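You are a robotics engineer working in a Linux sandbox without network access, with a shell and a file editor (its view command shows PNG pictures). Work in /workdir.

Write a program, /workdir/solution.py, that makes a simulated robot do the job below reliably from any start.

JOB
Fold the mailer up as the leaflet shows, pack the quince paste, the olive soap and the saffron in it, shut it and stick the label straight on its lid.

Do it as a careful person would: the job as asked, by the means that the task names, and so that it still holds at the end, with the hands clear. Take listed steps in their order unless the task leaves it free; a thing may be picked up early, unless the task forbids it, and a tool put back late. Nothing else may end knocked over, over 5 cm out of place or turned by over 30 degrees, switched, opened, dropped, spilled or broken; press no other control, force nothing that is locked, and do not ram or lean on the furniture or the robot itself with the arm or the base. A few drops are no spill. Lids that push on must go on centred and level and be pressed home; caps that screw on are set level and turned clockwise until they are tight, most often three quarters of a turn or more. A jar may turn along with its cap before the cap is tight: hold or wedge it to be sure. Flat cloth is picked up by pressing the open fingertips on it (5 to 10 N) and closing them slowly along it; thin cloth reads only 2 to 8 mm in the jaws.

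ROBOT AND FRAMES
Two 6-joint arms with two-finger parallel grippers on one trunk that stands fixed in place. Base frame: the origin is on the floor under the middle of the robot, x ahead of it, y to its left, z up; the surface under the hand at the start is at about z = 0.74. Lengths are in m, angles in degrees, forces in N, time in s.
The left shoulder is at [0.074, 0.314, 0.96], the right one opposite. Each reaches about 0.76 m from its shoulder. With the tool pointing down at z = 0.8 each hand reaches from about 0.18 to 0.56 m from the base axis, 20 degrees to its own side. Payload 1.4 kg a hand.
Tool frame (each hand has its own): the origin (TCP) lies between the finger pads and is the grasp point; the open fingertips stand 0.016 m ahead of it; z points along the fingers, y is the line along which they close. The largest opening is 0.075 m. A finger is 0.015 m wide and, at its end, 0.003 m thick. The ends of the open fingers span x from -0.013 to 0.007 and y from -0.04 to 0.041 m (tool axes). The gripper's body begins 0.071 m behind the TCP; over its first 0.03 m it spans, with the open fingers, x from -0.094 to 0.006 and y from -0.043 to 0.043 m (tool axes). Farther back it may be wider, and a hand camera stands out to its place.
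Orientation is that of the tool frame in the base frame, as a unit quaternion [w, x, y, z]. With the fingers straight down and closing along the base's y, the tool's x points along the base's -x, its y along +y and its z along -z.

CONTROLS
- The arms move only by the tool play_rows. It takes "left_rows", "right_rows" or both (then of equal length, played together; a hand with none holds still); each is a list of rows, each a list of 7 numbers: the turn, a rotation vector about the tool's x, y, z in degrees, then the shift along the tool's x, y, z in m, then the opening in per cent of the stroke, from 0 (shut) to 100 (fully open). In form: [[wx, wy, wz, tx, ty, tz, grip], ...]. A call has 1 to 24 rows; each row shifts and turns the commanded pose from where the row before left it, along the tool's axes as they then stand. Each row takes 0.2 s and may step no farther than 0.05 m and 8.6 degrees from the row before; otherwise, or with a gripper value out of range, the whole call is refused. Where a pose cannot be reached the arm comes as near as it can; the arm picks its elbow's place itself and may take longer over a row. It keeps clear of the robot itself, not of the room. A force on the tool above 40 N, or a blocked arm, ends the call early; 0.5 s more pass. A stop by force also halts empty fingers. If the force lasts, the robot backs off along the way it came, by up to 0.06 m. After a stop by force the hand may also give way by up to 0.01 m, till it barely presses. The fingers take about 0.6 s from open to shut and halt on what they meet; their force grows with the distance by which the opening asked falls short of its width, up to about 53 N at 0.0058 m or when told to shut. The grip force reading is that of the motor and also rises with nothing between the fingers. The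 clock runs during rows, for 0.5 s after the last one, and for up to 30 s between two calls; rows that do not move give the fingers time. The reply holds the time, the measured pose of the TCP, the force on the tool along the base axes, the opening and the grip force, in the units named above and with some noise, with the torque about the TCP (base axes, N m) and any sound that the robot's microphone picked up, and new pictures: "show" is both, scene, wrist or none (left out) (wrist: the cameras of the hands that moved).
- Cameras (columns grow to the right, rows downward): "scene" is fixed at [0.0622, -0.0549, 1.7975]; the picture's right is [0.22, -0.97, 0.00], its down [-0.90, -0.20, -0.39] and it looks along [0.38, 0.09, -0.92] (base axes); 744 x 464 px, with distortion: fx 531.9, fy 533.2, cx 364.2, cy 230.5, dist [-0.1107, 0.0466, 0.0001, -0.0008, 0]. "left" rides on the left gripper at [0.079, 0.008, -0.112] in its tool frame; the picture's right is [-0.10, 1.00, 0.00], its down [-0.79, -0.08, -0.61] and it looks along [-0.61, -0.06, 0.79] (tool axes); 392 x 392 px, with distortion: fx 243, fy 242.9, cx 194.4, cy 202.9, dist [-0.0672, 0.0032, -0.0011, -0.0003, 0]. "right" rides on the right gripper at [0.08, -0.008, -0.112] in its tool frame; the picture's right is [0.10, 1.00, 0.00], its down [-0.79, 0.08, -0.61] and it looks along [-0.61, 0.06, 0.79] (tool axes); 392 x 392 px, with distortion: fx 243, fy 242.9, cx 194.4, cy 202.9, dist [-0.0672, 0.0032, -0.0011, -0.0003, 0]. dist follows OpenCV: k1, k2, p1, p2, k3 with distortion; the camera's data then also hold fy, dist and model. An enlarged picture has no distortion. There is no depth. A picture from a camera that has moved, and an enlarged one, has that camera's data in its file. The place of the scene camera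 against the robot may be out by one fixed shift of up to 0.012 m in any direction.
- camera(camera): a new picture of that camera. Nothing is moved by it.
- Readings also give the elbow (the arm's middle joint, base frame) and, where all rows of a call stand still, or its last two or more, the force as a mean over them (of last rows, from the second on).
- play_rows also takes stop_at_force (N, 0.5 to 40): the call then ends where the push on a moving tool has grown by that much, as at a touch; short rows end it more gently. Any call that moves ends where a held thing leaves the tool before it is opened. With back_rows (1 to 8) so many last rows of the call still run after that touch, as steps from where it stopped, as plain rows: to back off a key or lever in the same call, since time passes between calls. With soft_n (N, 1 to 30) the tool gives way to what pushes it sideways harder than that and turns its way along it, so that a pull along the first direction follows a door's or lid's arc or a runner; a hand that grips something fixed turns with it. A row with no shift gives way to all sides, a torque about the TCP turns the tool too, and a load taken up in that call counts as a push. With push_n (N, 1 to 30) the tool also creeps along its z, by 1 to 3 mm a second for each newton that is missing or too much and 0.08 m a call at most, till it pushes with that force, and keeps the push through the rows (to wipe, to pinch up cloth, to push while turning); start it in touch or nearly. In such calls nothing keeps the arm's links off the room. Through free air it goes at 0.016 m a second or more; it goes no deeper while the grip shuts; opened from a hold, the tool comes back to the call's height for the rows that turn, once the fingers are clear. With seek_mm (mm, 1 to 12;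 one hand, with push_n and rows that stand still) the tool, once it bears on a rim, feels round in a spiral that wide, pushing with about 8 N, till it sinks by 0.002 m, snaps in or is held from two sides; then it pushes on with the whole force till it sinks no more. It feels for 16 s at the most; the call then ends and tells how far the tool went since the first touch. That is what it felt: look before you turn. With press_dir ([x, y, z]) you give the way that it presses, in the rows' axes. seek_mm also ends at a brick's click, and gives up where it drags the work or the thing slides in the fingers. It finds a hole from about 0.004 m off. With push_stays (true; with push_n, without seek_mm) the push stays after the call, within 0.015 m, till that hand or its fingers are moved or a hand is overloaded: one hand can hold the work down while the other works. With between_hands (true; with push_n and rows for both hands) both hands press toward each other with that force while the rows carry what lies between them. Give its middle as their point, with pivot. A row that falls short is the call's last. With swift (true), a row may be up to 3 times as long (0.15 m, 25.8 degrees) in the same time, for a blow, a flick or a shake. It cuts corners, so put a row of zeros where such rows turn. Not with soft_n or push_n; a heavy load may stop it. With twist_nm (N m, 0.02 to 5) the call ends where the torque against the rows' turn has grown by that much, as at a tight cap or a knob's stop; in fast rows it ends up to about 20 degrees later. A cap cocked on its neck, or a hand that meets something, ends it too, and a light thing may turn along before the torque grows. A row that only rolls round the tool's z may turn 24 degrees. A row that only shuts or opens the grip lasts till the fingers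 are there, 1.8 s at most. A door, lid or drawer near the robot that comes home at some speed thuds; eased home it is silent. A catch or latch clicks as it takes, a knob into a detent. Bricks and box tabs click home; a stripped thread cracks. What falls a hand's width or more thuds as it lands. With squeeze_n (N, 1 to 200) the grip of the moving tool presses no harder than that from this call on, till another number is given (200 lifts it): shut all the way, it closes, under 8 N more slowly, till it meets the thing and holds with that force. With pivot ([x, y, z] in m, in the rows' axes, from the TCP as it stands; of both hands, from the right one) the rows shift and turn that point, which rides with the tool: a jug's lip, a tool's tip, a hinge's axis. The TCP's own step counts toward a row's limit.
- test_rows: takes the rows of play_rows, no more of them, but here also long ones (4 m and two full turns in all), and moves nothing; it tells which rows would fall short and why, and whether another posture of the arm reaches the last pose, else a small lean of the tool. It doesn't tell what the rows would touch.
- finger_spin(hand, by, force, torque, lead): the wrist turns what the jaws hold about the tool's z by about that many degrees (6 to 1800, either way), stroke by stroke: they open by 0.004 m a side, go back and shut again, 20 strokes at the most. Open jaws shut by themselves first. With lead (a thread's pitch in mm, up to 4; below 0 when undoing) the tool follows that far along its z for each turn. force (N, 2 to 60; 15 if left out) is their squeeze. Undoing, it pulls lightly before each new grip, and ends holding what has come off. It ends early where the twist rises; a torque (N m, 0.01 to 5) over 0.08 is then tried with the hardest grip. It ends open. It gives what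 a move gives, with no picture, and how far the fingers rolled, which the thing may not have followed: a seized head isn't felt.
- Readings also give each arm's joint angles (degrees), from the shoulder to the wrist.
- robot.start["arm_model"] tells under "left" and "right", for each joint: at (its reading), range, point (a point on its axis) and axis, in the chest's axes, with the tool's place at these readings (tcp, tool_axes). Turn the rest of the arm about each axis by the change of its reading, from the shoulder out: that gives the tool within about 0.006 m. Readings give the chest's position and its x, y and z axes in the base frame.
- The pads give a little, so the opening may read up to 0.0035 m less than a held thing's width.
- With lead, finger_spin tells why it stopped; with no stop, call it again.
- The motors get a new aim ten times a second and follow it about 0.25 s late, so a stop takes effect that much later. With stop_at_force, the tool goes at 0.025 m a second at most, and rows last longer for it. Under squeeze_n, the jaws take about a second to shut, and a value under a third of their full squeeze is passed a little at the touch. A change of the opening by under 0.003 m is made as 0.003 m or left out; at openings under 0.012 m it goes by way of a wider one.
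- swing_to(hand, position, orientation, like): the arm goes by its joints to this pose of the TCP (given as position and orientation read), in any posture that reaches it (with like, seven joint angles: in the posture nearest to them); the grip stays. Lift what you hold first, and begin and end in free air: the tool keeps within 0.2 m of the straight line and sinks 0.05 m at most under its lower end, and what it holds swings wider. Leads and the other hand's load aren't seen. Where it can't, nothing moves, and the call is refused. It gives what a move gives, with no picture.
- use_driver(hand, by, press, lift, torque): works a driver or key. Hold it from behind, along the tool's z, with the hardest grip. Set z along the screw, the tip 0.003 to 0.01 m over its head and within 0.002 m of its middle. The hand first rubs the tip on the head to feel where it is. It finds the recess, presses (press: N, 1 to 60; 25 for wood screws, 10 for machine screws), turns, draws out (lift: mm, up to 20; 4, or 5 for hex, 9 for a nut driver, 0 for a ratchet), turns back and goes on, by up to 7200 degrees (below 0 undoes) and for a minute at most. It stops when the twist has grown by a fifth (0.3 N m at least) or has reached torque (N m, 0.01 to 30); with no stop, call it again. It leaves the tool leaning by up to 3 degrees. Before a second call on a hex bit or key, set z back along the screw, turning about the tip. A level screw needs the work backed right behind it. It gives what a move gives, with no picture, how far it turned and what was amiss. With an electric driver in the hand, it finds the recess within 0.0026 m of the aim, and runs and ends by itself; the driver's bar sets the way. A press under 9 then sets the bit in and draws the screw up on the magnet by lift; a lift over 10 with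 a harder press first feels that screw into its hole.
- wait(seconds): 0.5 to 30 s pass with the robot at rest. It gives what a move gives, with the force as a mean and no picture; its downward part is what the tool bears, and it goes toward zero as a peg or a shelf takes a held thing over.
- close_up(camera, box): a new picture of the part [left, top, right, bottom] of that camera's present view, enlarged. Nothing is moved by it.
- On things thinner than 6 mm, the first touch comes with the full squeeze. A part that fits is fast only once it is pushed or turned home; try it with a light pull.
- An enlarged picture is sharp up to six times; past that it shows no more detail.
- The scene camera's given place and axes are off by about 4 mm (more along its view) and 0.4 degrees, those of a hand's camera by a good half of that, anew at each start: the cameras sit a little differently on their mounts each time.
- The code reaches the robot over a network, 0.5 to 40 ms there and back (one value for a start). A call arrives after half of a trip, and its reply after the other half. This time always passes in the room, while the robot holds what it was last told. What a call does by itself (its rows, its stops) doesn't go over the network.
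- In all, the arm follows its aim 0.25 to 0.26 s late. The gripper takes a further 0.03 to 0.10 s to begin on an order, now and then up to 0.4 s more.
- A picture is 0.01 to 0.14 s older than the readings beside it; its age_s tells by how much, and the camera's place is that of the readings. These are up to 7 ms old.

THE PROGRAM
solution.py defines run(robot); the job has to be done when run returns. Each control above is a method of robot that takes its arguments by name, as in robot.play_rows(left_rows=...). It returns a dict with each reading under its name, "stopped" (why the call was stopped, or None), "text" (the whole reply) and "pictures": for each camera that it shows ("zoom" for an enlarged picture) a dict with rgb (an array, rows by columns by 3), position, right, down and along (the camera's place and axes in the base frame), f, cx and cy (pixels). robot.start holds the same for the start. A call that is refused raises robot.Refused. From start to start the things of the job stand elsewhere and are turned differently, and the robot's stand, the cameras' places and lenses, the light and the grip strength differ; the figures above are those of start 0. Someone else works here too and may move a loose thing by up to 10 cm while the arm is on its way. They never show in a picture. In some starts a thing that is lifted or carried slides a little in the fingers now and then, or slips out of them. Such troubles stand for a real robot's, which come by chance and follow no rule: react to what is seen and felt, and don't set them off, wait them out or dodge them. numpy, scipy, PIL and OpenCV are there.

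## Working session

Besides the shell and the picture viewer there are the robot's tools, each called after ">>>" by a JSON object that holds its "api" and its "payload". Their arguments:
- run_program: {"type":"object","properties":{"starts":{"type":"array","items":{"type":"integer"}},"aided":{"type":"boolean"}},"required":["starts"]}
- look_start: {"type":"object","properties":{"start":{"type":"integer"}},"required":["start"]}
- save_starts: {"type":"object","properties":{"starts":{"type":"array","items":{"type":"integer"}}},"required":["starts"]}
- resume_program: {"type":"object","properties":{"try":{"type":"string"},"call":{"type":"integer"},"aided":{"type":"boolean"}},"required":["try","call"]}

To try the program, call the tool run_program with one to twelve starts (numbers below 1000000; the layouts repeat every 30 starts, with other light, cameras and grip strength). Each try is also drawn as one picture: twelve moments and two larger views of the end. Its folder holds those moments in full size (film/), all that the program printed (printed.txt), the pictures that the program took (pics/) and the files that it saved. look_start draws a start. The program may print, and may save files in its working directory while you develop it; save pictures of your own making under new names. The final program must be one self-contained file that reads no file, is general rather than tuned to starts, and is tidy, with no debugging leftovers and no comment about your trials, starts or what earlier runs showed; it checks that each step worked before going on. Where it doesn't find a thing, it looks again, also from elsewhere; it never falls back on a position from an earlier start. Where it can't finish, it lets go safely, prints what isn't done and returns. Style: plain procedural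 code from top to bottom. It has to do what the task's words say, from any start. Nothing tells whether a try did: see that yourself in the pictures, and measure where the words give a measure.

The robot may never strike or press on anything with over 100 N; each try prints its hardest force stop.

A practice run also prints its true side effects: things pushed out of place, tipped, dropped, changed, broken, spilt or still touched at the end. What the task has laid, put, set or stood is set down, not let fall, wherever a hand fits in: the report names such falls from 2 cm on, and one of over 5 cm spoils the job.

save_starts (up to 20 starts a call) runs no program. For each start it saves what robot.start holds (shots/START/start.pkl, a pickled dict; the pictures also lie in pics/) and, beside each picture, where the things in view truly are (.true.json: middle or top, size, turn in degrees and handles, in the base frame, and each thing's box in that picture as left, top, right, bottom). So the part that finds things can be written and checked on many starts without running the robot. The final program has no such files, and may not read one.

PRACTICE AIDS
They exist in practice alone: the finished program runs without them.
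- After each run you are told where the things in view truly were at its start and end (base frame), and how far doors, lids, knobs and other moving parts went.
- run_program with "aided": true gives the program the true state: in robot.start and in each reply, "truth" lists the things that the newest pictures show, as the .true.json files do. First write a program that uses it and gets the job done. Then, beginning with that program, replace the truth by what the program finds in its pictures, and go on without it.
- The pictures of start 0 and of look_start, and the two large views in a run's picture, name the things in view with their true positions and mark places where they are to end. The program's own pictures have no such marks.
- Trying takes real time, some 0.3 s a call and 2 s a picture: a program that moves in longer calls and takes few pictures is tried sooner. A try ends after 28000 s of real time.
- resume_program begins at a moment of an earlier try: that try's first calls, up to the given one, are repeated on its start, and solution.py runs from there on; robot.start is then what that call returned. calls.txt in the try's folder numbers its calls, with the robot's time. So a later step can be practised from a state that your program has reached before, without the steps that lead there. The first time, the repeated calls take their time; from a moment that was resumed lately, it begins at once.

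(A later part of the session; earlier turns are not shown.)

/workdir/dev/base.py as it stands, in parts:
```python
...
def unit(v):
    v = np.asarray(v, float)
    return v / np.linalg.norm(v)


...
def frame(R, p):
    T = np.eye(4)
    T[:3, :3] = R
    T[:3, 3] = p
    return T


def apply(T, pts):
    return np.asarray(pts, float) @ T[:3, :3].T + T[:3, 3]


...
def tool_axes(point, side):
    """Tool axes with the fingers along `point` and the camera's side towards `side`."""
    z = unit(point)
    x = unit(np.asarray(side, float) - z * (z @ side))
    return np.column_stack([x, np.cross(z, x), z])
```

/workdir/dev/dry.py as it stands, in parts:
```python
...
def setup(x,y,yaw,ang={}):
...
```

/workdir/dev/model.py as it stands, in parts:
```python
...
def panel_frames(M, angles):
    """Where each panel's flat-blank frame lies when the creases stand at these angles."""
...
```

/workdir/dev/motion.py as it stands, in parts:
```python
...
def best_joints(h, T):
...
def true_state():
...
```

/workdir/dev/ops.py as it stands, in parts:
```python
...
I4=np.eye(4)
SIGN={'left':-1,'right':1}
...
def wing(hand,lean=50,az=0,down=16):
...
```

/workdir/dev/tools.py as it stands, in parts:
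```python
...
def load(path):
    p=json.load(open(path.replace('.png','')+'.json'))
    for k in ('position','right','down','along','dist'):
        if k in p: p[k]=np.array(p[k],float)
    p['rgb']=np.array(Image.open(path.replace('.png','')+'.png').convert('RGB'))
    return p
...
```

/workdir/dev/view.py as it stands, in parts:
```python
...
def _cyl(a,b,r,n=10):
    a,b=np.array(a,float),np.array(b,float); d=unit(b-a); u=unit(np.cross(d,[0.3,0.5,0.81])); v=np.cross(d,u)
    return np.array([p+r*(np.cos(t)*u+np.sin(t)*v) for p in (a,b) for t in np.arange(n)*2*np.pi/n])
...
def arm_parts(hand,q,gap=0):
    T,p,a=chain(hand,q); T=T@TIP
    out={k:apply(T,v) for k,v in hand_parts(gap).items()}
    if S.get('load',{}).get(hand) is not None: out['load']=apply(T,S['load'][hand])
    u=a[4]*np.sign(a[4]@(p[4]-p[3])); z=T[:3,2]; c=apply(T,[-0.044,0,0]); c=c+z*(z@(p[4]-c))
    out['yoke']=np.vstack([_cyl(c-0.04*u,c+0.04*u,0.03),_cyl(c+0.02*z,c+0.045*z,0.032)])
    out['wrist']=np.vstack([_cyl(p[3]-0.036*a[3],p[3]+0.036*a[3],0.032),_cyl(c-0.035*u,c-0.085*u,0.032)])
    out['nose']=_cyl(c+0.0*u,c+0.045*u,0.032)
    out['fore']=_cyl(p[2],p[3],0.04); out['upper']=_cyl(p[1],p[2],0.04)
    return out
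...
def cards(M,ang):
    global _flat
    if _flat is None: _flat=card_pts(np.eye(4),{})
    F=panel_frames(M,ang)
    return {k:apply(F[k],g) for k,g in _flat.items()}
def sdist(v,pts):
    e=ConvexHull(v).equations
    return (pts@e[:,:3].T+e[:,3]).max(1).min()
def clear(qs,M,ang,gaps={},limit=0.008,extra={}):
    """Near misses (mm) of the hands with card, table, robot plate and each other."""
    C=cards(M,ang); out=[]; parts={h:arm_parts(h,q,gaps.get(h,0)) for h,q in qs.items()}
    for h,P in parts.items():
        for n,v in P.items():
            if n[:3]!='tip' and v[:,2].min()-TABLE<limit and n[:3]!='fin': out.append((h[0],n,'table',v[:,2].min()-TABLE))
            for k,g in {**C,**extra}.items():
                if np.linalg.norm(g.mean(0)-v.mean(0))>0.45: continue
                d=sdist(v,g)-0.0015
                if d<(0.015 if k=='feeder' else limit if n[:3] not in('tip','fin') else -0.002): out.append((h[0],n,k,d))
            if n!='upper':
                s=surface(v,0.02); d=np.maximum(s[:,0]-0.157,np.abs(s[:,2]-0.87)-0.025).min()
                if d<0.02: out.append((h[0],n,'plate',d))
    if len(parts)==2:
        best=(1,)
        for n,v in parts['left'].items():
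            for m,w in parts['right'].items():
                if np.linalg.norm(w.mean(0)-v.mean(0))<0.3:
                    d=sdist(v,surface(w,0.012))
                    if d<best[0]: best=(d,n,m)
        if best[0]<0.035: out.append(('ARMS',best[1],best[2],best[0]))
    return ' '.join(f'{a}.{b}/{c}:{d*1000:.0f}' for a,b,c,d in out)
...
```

View /tmp/z.png

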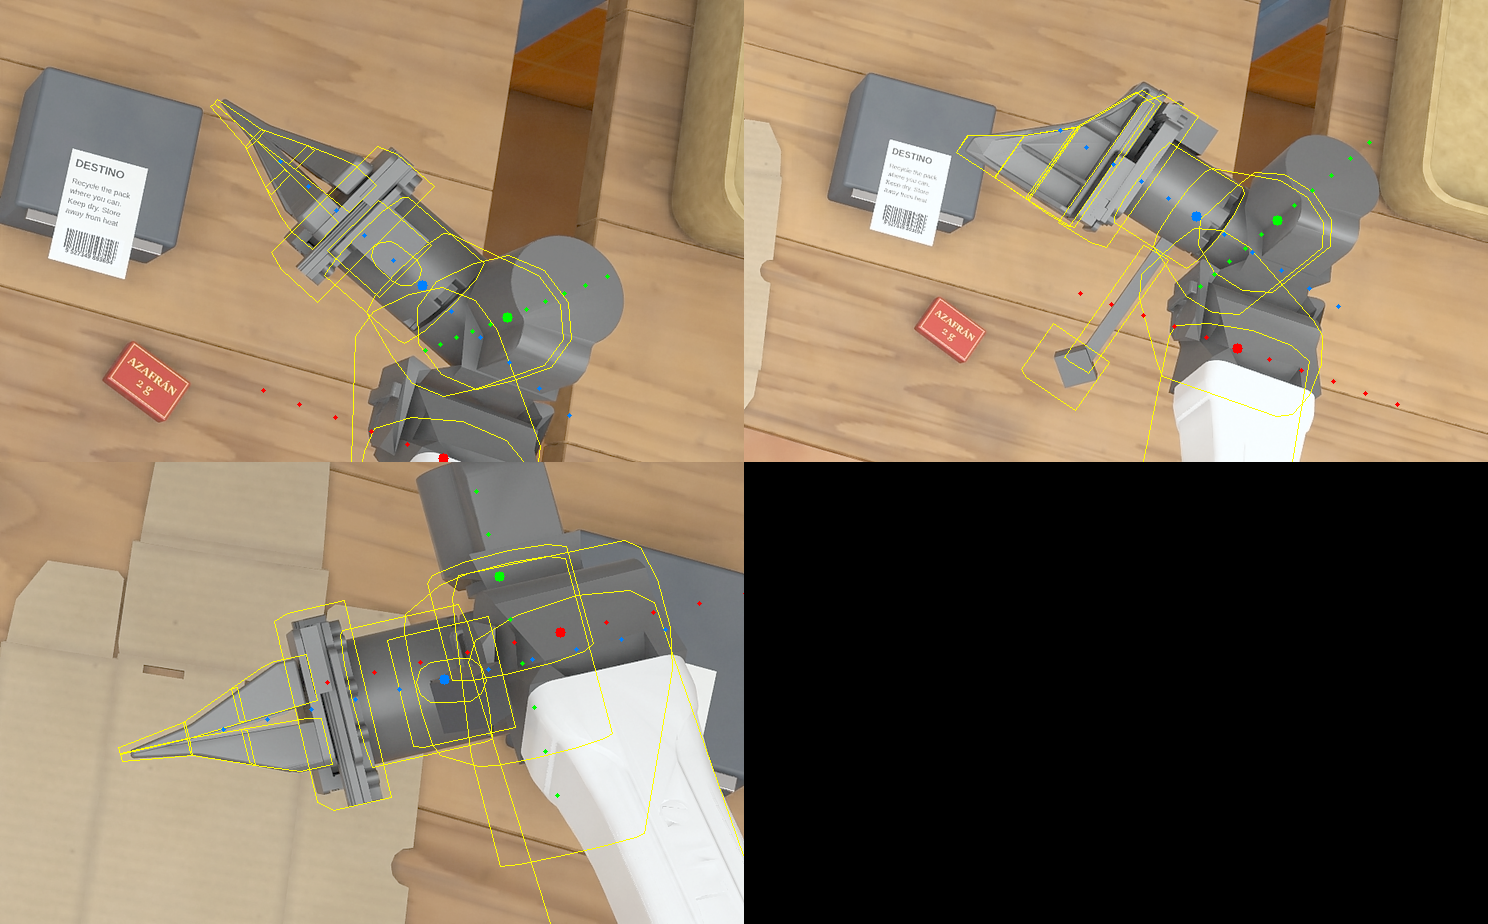

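```bash
cd /workdir; python3 - <<'E'
s=open('dev/view.py').read()
a=s.index("    u=a[4]*np.sign"); b=s.index("    out['fore']")
s=s[:a]+'''    z=T[:3,2]; c=apply(T,[-0.044,0,-0.1823]); u=unit(p[4]-c)
    out['yoke']=np.vstack([_cyl(c-0.03*u,c+0.04*u,0.025),_cyl(c+0.015*z,c+0.035*z,0.031)])
    out['wrist']=np.vstack([_cyl(p[3]-0.04*a[3],p[3]+0.04*a[3],0.031),_cyl(p[4],p[4]+0.025*u,0.029)])
    out['nose']=_cyl(p[4],p[4]+0.06*u,0.030)
'''+s[b:]
s=s.replace("_cyl(p[2],p[3],0.04)","_cyl(p[2],p[3],0.036)").replace("n[:3]!='fin'","n[:3] not in('fin','roo')")
open('dev/view.py','w').write(s)
E
cat > /tmp/replay.py <<'E'
"""replay.py RUN CKRUN CKN [first last]: near misses at the measured poses of a run"""
import sys; sys.path.insert(0,'/workdir/dev')
from view import *
S.update(pickle.load(open(f'/workdir/runs/{sys.argv[2]}/S{sys.argv[3]}.pkl','rb'))); ang=dict(S['ang'])
for e in pickle.load(open(f'/workdir/runs/{sys.argv[1]}/log.pkl','rb')):
    S['truth']=e['truth']; m,a=true_state(); ang.update(a)
    if not m or (sys.argv[4:] and not int(sys.argv[4])<=e['n']<=int(sys.argv[5])): continue
    M=S['gauge']@frame(rot(UP,m['yaw']),[*m['centre'][:2],0.7415]); out=[]
    for h in HANDS:
        Mh=frame(np.eye(3),-S['errors'][h][6:9])@M
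        out+=[w for w in clear({h:e['q'][h]},Mh,ang,e['gap'],limit=0.012).split() if 'tip' not in w and 'plate' not in w]
    if out: print(e['n'],*out)
E
cp /tmp/replay.py dev/replay.py; python3 dev/replay.py 063_start10 060_start10 324;  python3 dev/replay.py 057_start10 056_start10 325 326 332; python3 dev/replay.py 059_start10 056_start10 325 326 334
```

```text
325 r.fin1/front:-3 r.root1/front:12 r.root-1/front:12
326 r.fin1/front:-3 r.root1/front:12 r.root-1/front:12
327 r.fin1/front:-3 r.root1/front:12 r.root-1/front:12 r.body/wingR:6 r.nose/tuck:-6
331 r.fin1/front:-3 r.root1/front:12 r.root-1/front:12 r.body/wingR:6 r.nose/tuck:-7
332 r.fin1/front:-3 r.root1/front:12 r.root-1/front:12 r.body/wingR:6 r.nose/tuck:-6
336 r.fin1/front:-3 r.root1/front:12 r.root-1/front:12 r.body/wingR:6 r.nose/tuck:-6
326 r.root1/wingR:7
327 r.root1/wingR:7
328 l.root-1/tuck:0 r.root1/wingR:2
329 l.root-1/tuck:0 r.root1/wingR:1
331 l.root-1/tuck:-0 r.root1/wingR:1
326 r.root1/wingR:7
327 r.root1/wingR:7
328 r.root1/wingR:2
329 r.root1/tuck:9 r.root1/wingR:2 r.body/tuck:7
330 l.root1/lid:9 l.root1/tuck:11 l.root1/wingL:12 r.root1/tuck:-1 r.root1/wingR:2 r.body/tuck:5
331 l.root1/lid:10 l.root1/tuck:11 r.root1/tuck:-2 r.root1/wingR:1 r.body/tuck:4
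333 r.root1/tuck:-2 r.root1/wingR:1 r.body/tuck:4
```

```bash
cd /workdir
cat > /tmp/s.py <<'E'
import sys; sys.path.insert(0,'/workdir/dev')
from dry import *
from ops import *
BOX=dict(front=89,back=91,tuck=20,lid=-12,wingL=100,wingR=100,**{k+n:v for n in 'LR' for k,v in dict(fear=90,bear=90,outer=90,top=80,inner=100).items()})
for hand,poses in (('left',[(0.41,0.10,-98),(0.41,0.12,-105),(0.41,0.10,-90)]),('right',[(0.41,0.07,-78)])):
  for P in poses:
    setup(*P,BOX); s=SIGN[hand]
    C={}
    for lid,t in ((-2,20),(0,40),(0,60),(0,80),(0,100),(0,115)):
        for k,g in cards(S['M'],{**BOX,'lid':lid,'tuck':t}).items():
            if k[:4] in('tuck','wing','topL','topR'): C.setdefault(k,[]).append(g[::2])
    C={k:np.vstack(v) for k,v in C.items()}
    for lean,x,z in ((31,0.045,0.036),(40,0.045,0.042),(45,0.04,0.044),(50,0.035,0.046),(55,0.03,0.048)):
        G=S['M']@panel_frames(I4,{'front':89})['front']@frame(tool_axes([-s*np.tan(np.radians(lean)),1,0],[s,0,0]),[s*x,-0.054-z,0])
        q,m=best_joints(hand,G); parts=arm_parts(hand,q,0.003)
        w=sorted((round(sdist(v,g)*1000-1.5),n,k) for n,v in parts.items() for k,g in C.items())[:4]
        print(hand,P,lean,x,z,round(m,3),q.round(),w,'cam z',round((parts['cam'][:,2].min()-TABLE)*1000))
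E
python3 /tmp/s.py
```

```text
left (0.41, 0.1, -98) 31 0.045 0.036 0.0 [ 17.  24. 122.  28.  60. -80.] [(-5, 'nose', 'tuck'), (7, 'wrist', 'tuck'), (9, 'body', 'tuck'), (9, 'body', 'wingL')] cam z 84
left (0.41, 0.1, -98) 40 0.045 0.042 0.0 [ 12.  24. 123.  29.  50. -85.] [(9, 'body', 'tuck'), (9, 'body', 'wingL'), (10, 'fin-1', 'topL'), (10, 'fin1', 'topL')] cam z 67
left (0.41, 0.1, -98) 45 0.04 0.044 0.0 [ 10.  26. 123.  28.  45. -87.] [(9, 'body', 'tuck'), (9, 'body', 'wingL'), (11, 'fin-1', 'topL'), (11, 'fin1', 'topL')] cam z 55
left (0.41, 0.1, -98) 50 0.035 0.046 0.0 [  9.  27. 123.  29.  40. -89.] [(9, 'body', 'tuck'), (9, 'body', 'wingL'), (11, 'fin-1', 'topL'), (11, 'fin1', 'topL')] cam z 44
left (0.41, 0.1, -98) 55 0.03 0.048 0.0 [  7.  29. 123.  29.  35. -92.] [(9, 'body', 'tuck'), (9, 'body', 'wingL'), (11, 'fin-1', 'topL'), (11, 'fin1', 'topL')] cam z 32
left (0.41, 0.12, -105) 31 0.045 0.036 0.0 [ 12.  26. 118.  36.  59. -94.] [(2, 'nose', 'tuck'), (8, 'wrist', 'tuck'), (9, 'body', 'tuck'), (9, 'body', 'wingL')] cam z 85
left (0.41, 0.12, -105) 40 0.045 0.042 0.0 [   7.   29.  116.   41.   50. -100.] [(9, 'body', 'tuck'), (9, 'body', 'wingL'), (10, 'fin-1', 'topL'), (10, 'fin1', 'topL')] cam z 67
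left (0.41, 0.12, -105) 45 0.04 0.044 0.0 [   6.   30.  115.   43.   46. -103.] [(9, 'body', 'tuck'), (9, 'body', 'wingL'), (11, 'fin-1', 'topL'), (11, 'fin1', 'topL')] cam z 55
left (0.41, 0.12, -105) 50 0.035 0.046 0.0 [   4.   33.  114.   46.   41. -107.] [(9, 'body', 'tuck'), (9, 'body', 'wingL'), (11, 'fin-1', 'topL'), (11, 'fin1', 'topL')] cam z 44
left (0.41, 0.12, -105) 55 0.03 0.048 0.0 [   3.   35.  112.   49.   37. -111.] [(9, 'body', 'tuck'), (9, 'body', 'wingL'), (11, 'fin-1', 'topL'), (11, 'fin1', 'topL')] cam z 32
left (0.41, 0.1, -90) 31 0.045 0.036 0.0 [ 19.  21. 128.  20.  61. -69.] [(-5, 'nose', 'tuck'), (7, 'wrist', 'tuck'), (9, 'body', 'tuck'), (9, 'body', 'wingL')] cam z 84
left (0.41, 0.1, -90) 40 0.045 0.042 0.0 [ 14.  20. 130.  18.  52. -72.] [(5, 'nose', 'tuck'), (9, 'body', 'tuck'), (9, 'body', 'wingL'), (10, 'fin-1', 'topL')] cam z 67
left (0.41, 0.1, -90) 45 0.04 0.044 0.0 [ 12.  21. 131.  15.  46. -73.] [(9, 'body', 'tuck'), (9, 'body', 'wingL'), (11, 'fin-1', 'topL'), (11, 'fin1', 'topL')] cam z 55
left (0.41, 0.1, -90) 50 0.035 0.046 0.0 [ 10.  22. 132.  13.  41. -74.] [(9, 'body', 'tuck'), (9, 'body', 'wingL'), (11, 'fin-1', 'topL'), (11, 'fin1', 'topL')] cam z 44
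left (0.41, 0.1, -90) 55 0.03 0.048 0.0 [  9.  23. 133.  11.  36. -75.] [(9, 'body', 'tuck'), (9, 'body', 'wingL'), (11, 'fin-1', 'topL'), (11, 'fin1', 'topL')] cam z 32
right (0.41, 0.07, -78) 31 0.045 0.036 0.0 [ 39.  37. 101.  26.  63. -59.] [(-3, 'nose', 'tuck'), (9, 'body', 'tuck'), (9, 'body', 'wingR'), (9, 'wrist', 'tuck')] cam z 84
right (0.41, 0.07, -78) 40 0.045 0.042 0.0 [ 36.  35. 107.  19.  54. -60.] [(6, 'nose', 'tuck'), (9, 'body', 'tuck'), (9, 'body', 'wingR'), (10, 'fin-1', 'topR')] cam z 67
right (0.41, 0.07, -78) 45 0.04 0.044 0.0 [ 35.  35. 109.  15.  50. -60.] [(9, 'body', 'tuck'), (9, 'body', 'wingR'), (10, 'nose', 'tuck'), (11, 'fin-1', 'topR')] cam z 55
right (0.41, 0.07, -78) 50 0.035 0.046 0.0 [ 34.  35. 111.  10.  45. -59.] [(9, 'body', 'tuck'), (9, 'body', 'wingR'), (11, 'fin-1', 'topR'), (11, 'fin1', 'topR')] cam z 43
right (0.41, 0.07, -78) 55 0.03 0.048 0.0 [ 32.  35. 113.   4.  40. -57.] [(9, 'body', 'tuck'), (9, 'body', 'wingR'), (11, 'fin-1', 'topR'), (11, 'fin1', 'topR')] cam z 32
```

```bash
cd /workdir && ls && wc -l dev/*.py
```

```text
dev
pics
runs
shots
solution.py
start0
  109 dev/base.py
   21 dev/d.py
   29 dev/dry.py
   16 dev/exp.py
    7 dev/last.py
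   56 dev/model.py
  278 dev/motion.py
  339 dev/ops.py
   99 dev/ops_old.py
   61 dev/plan.py
   12 dev/replay.py
    6 dev/th.py
   20 dev/tools.py
  102 dev/view.py
  249 dev/vision.py
 1404 total
```

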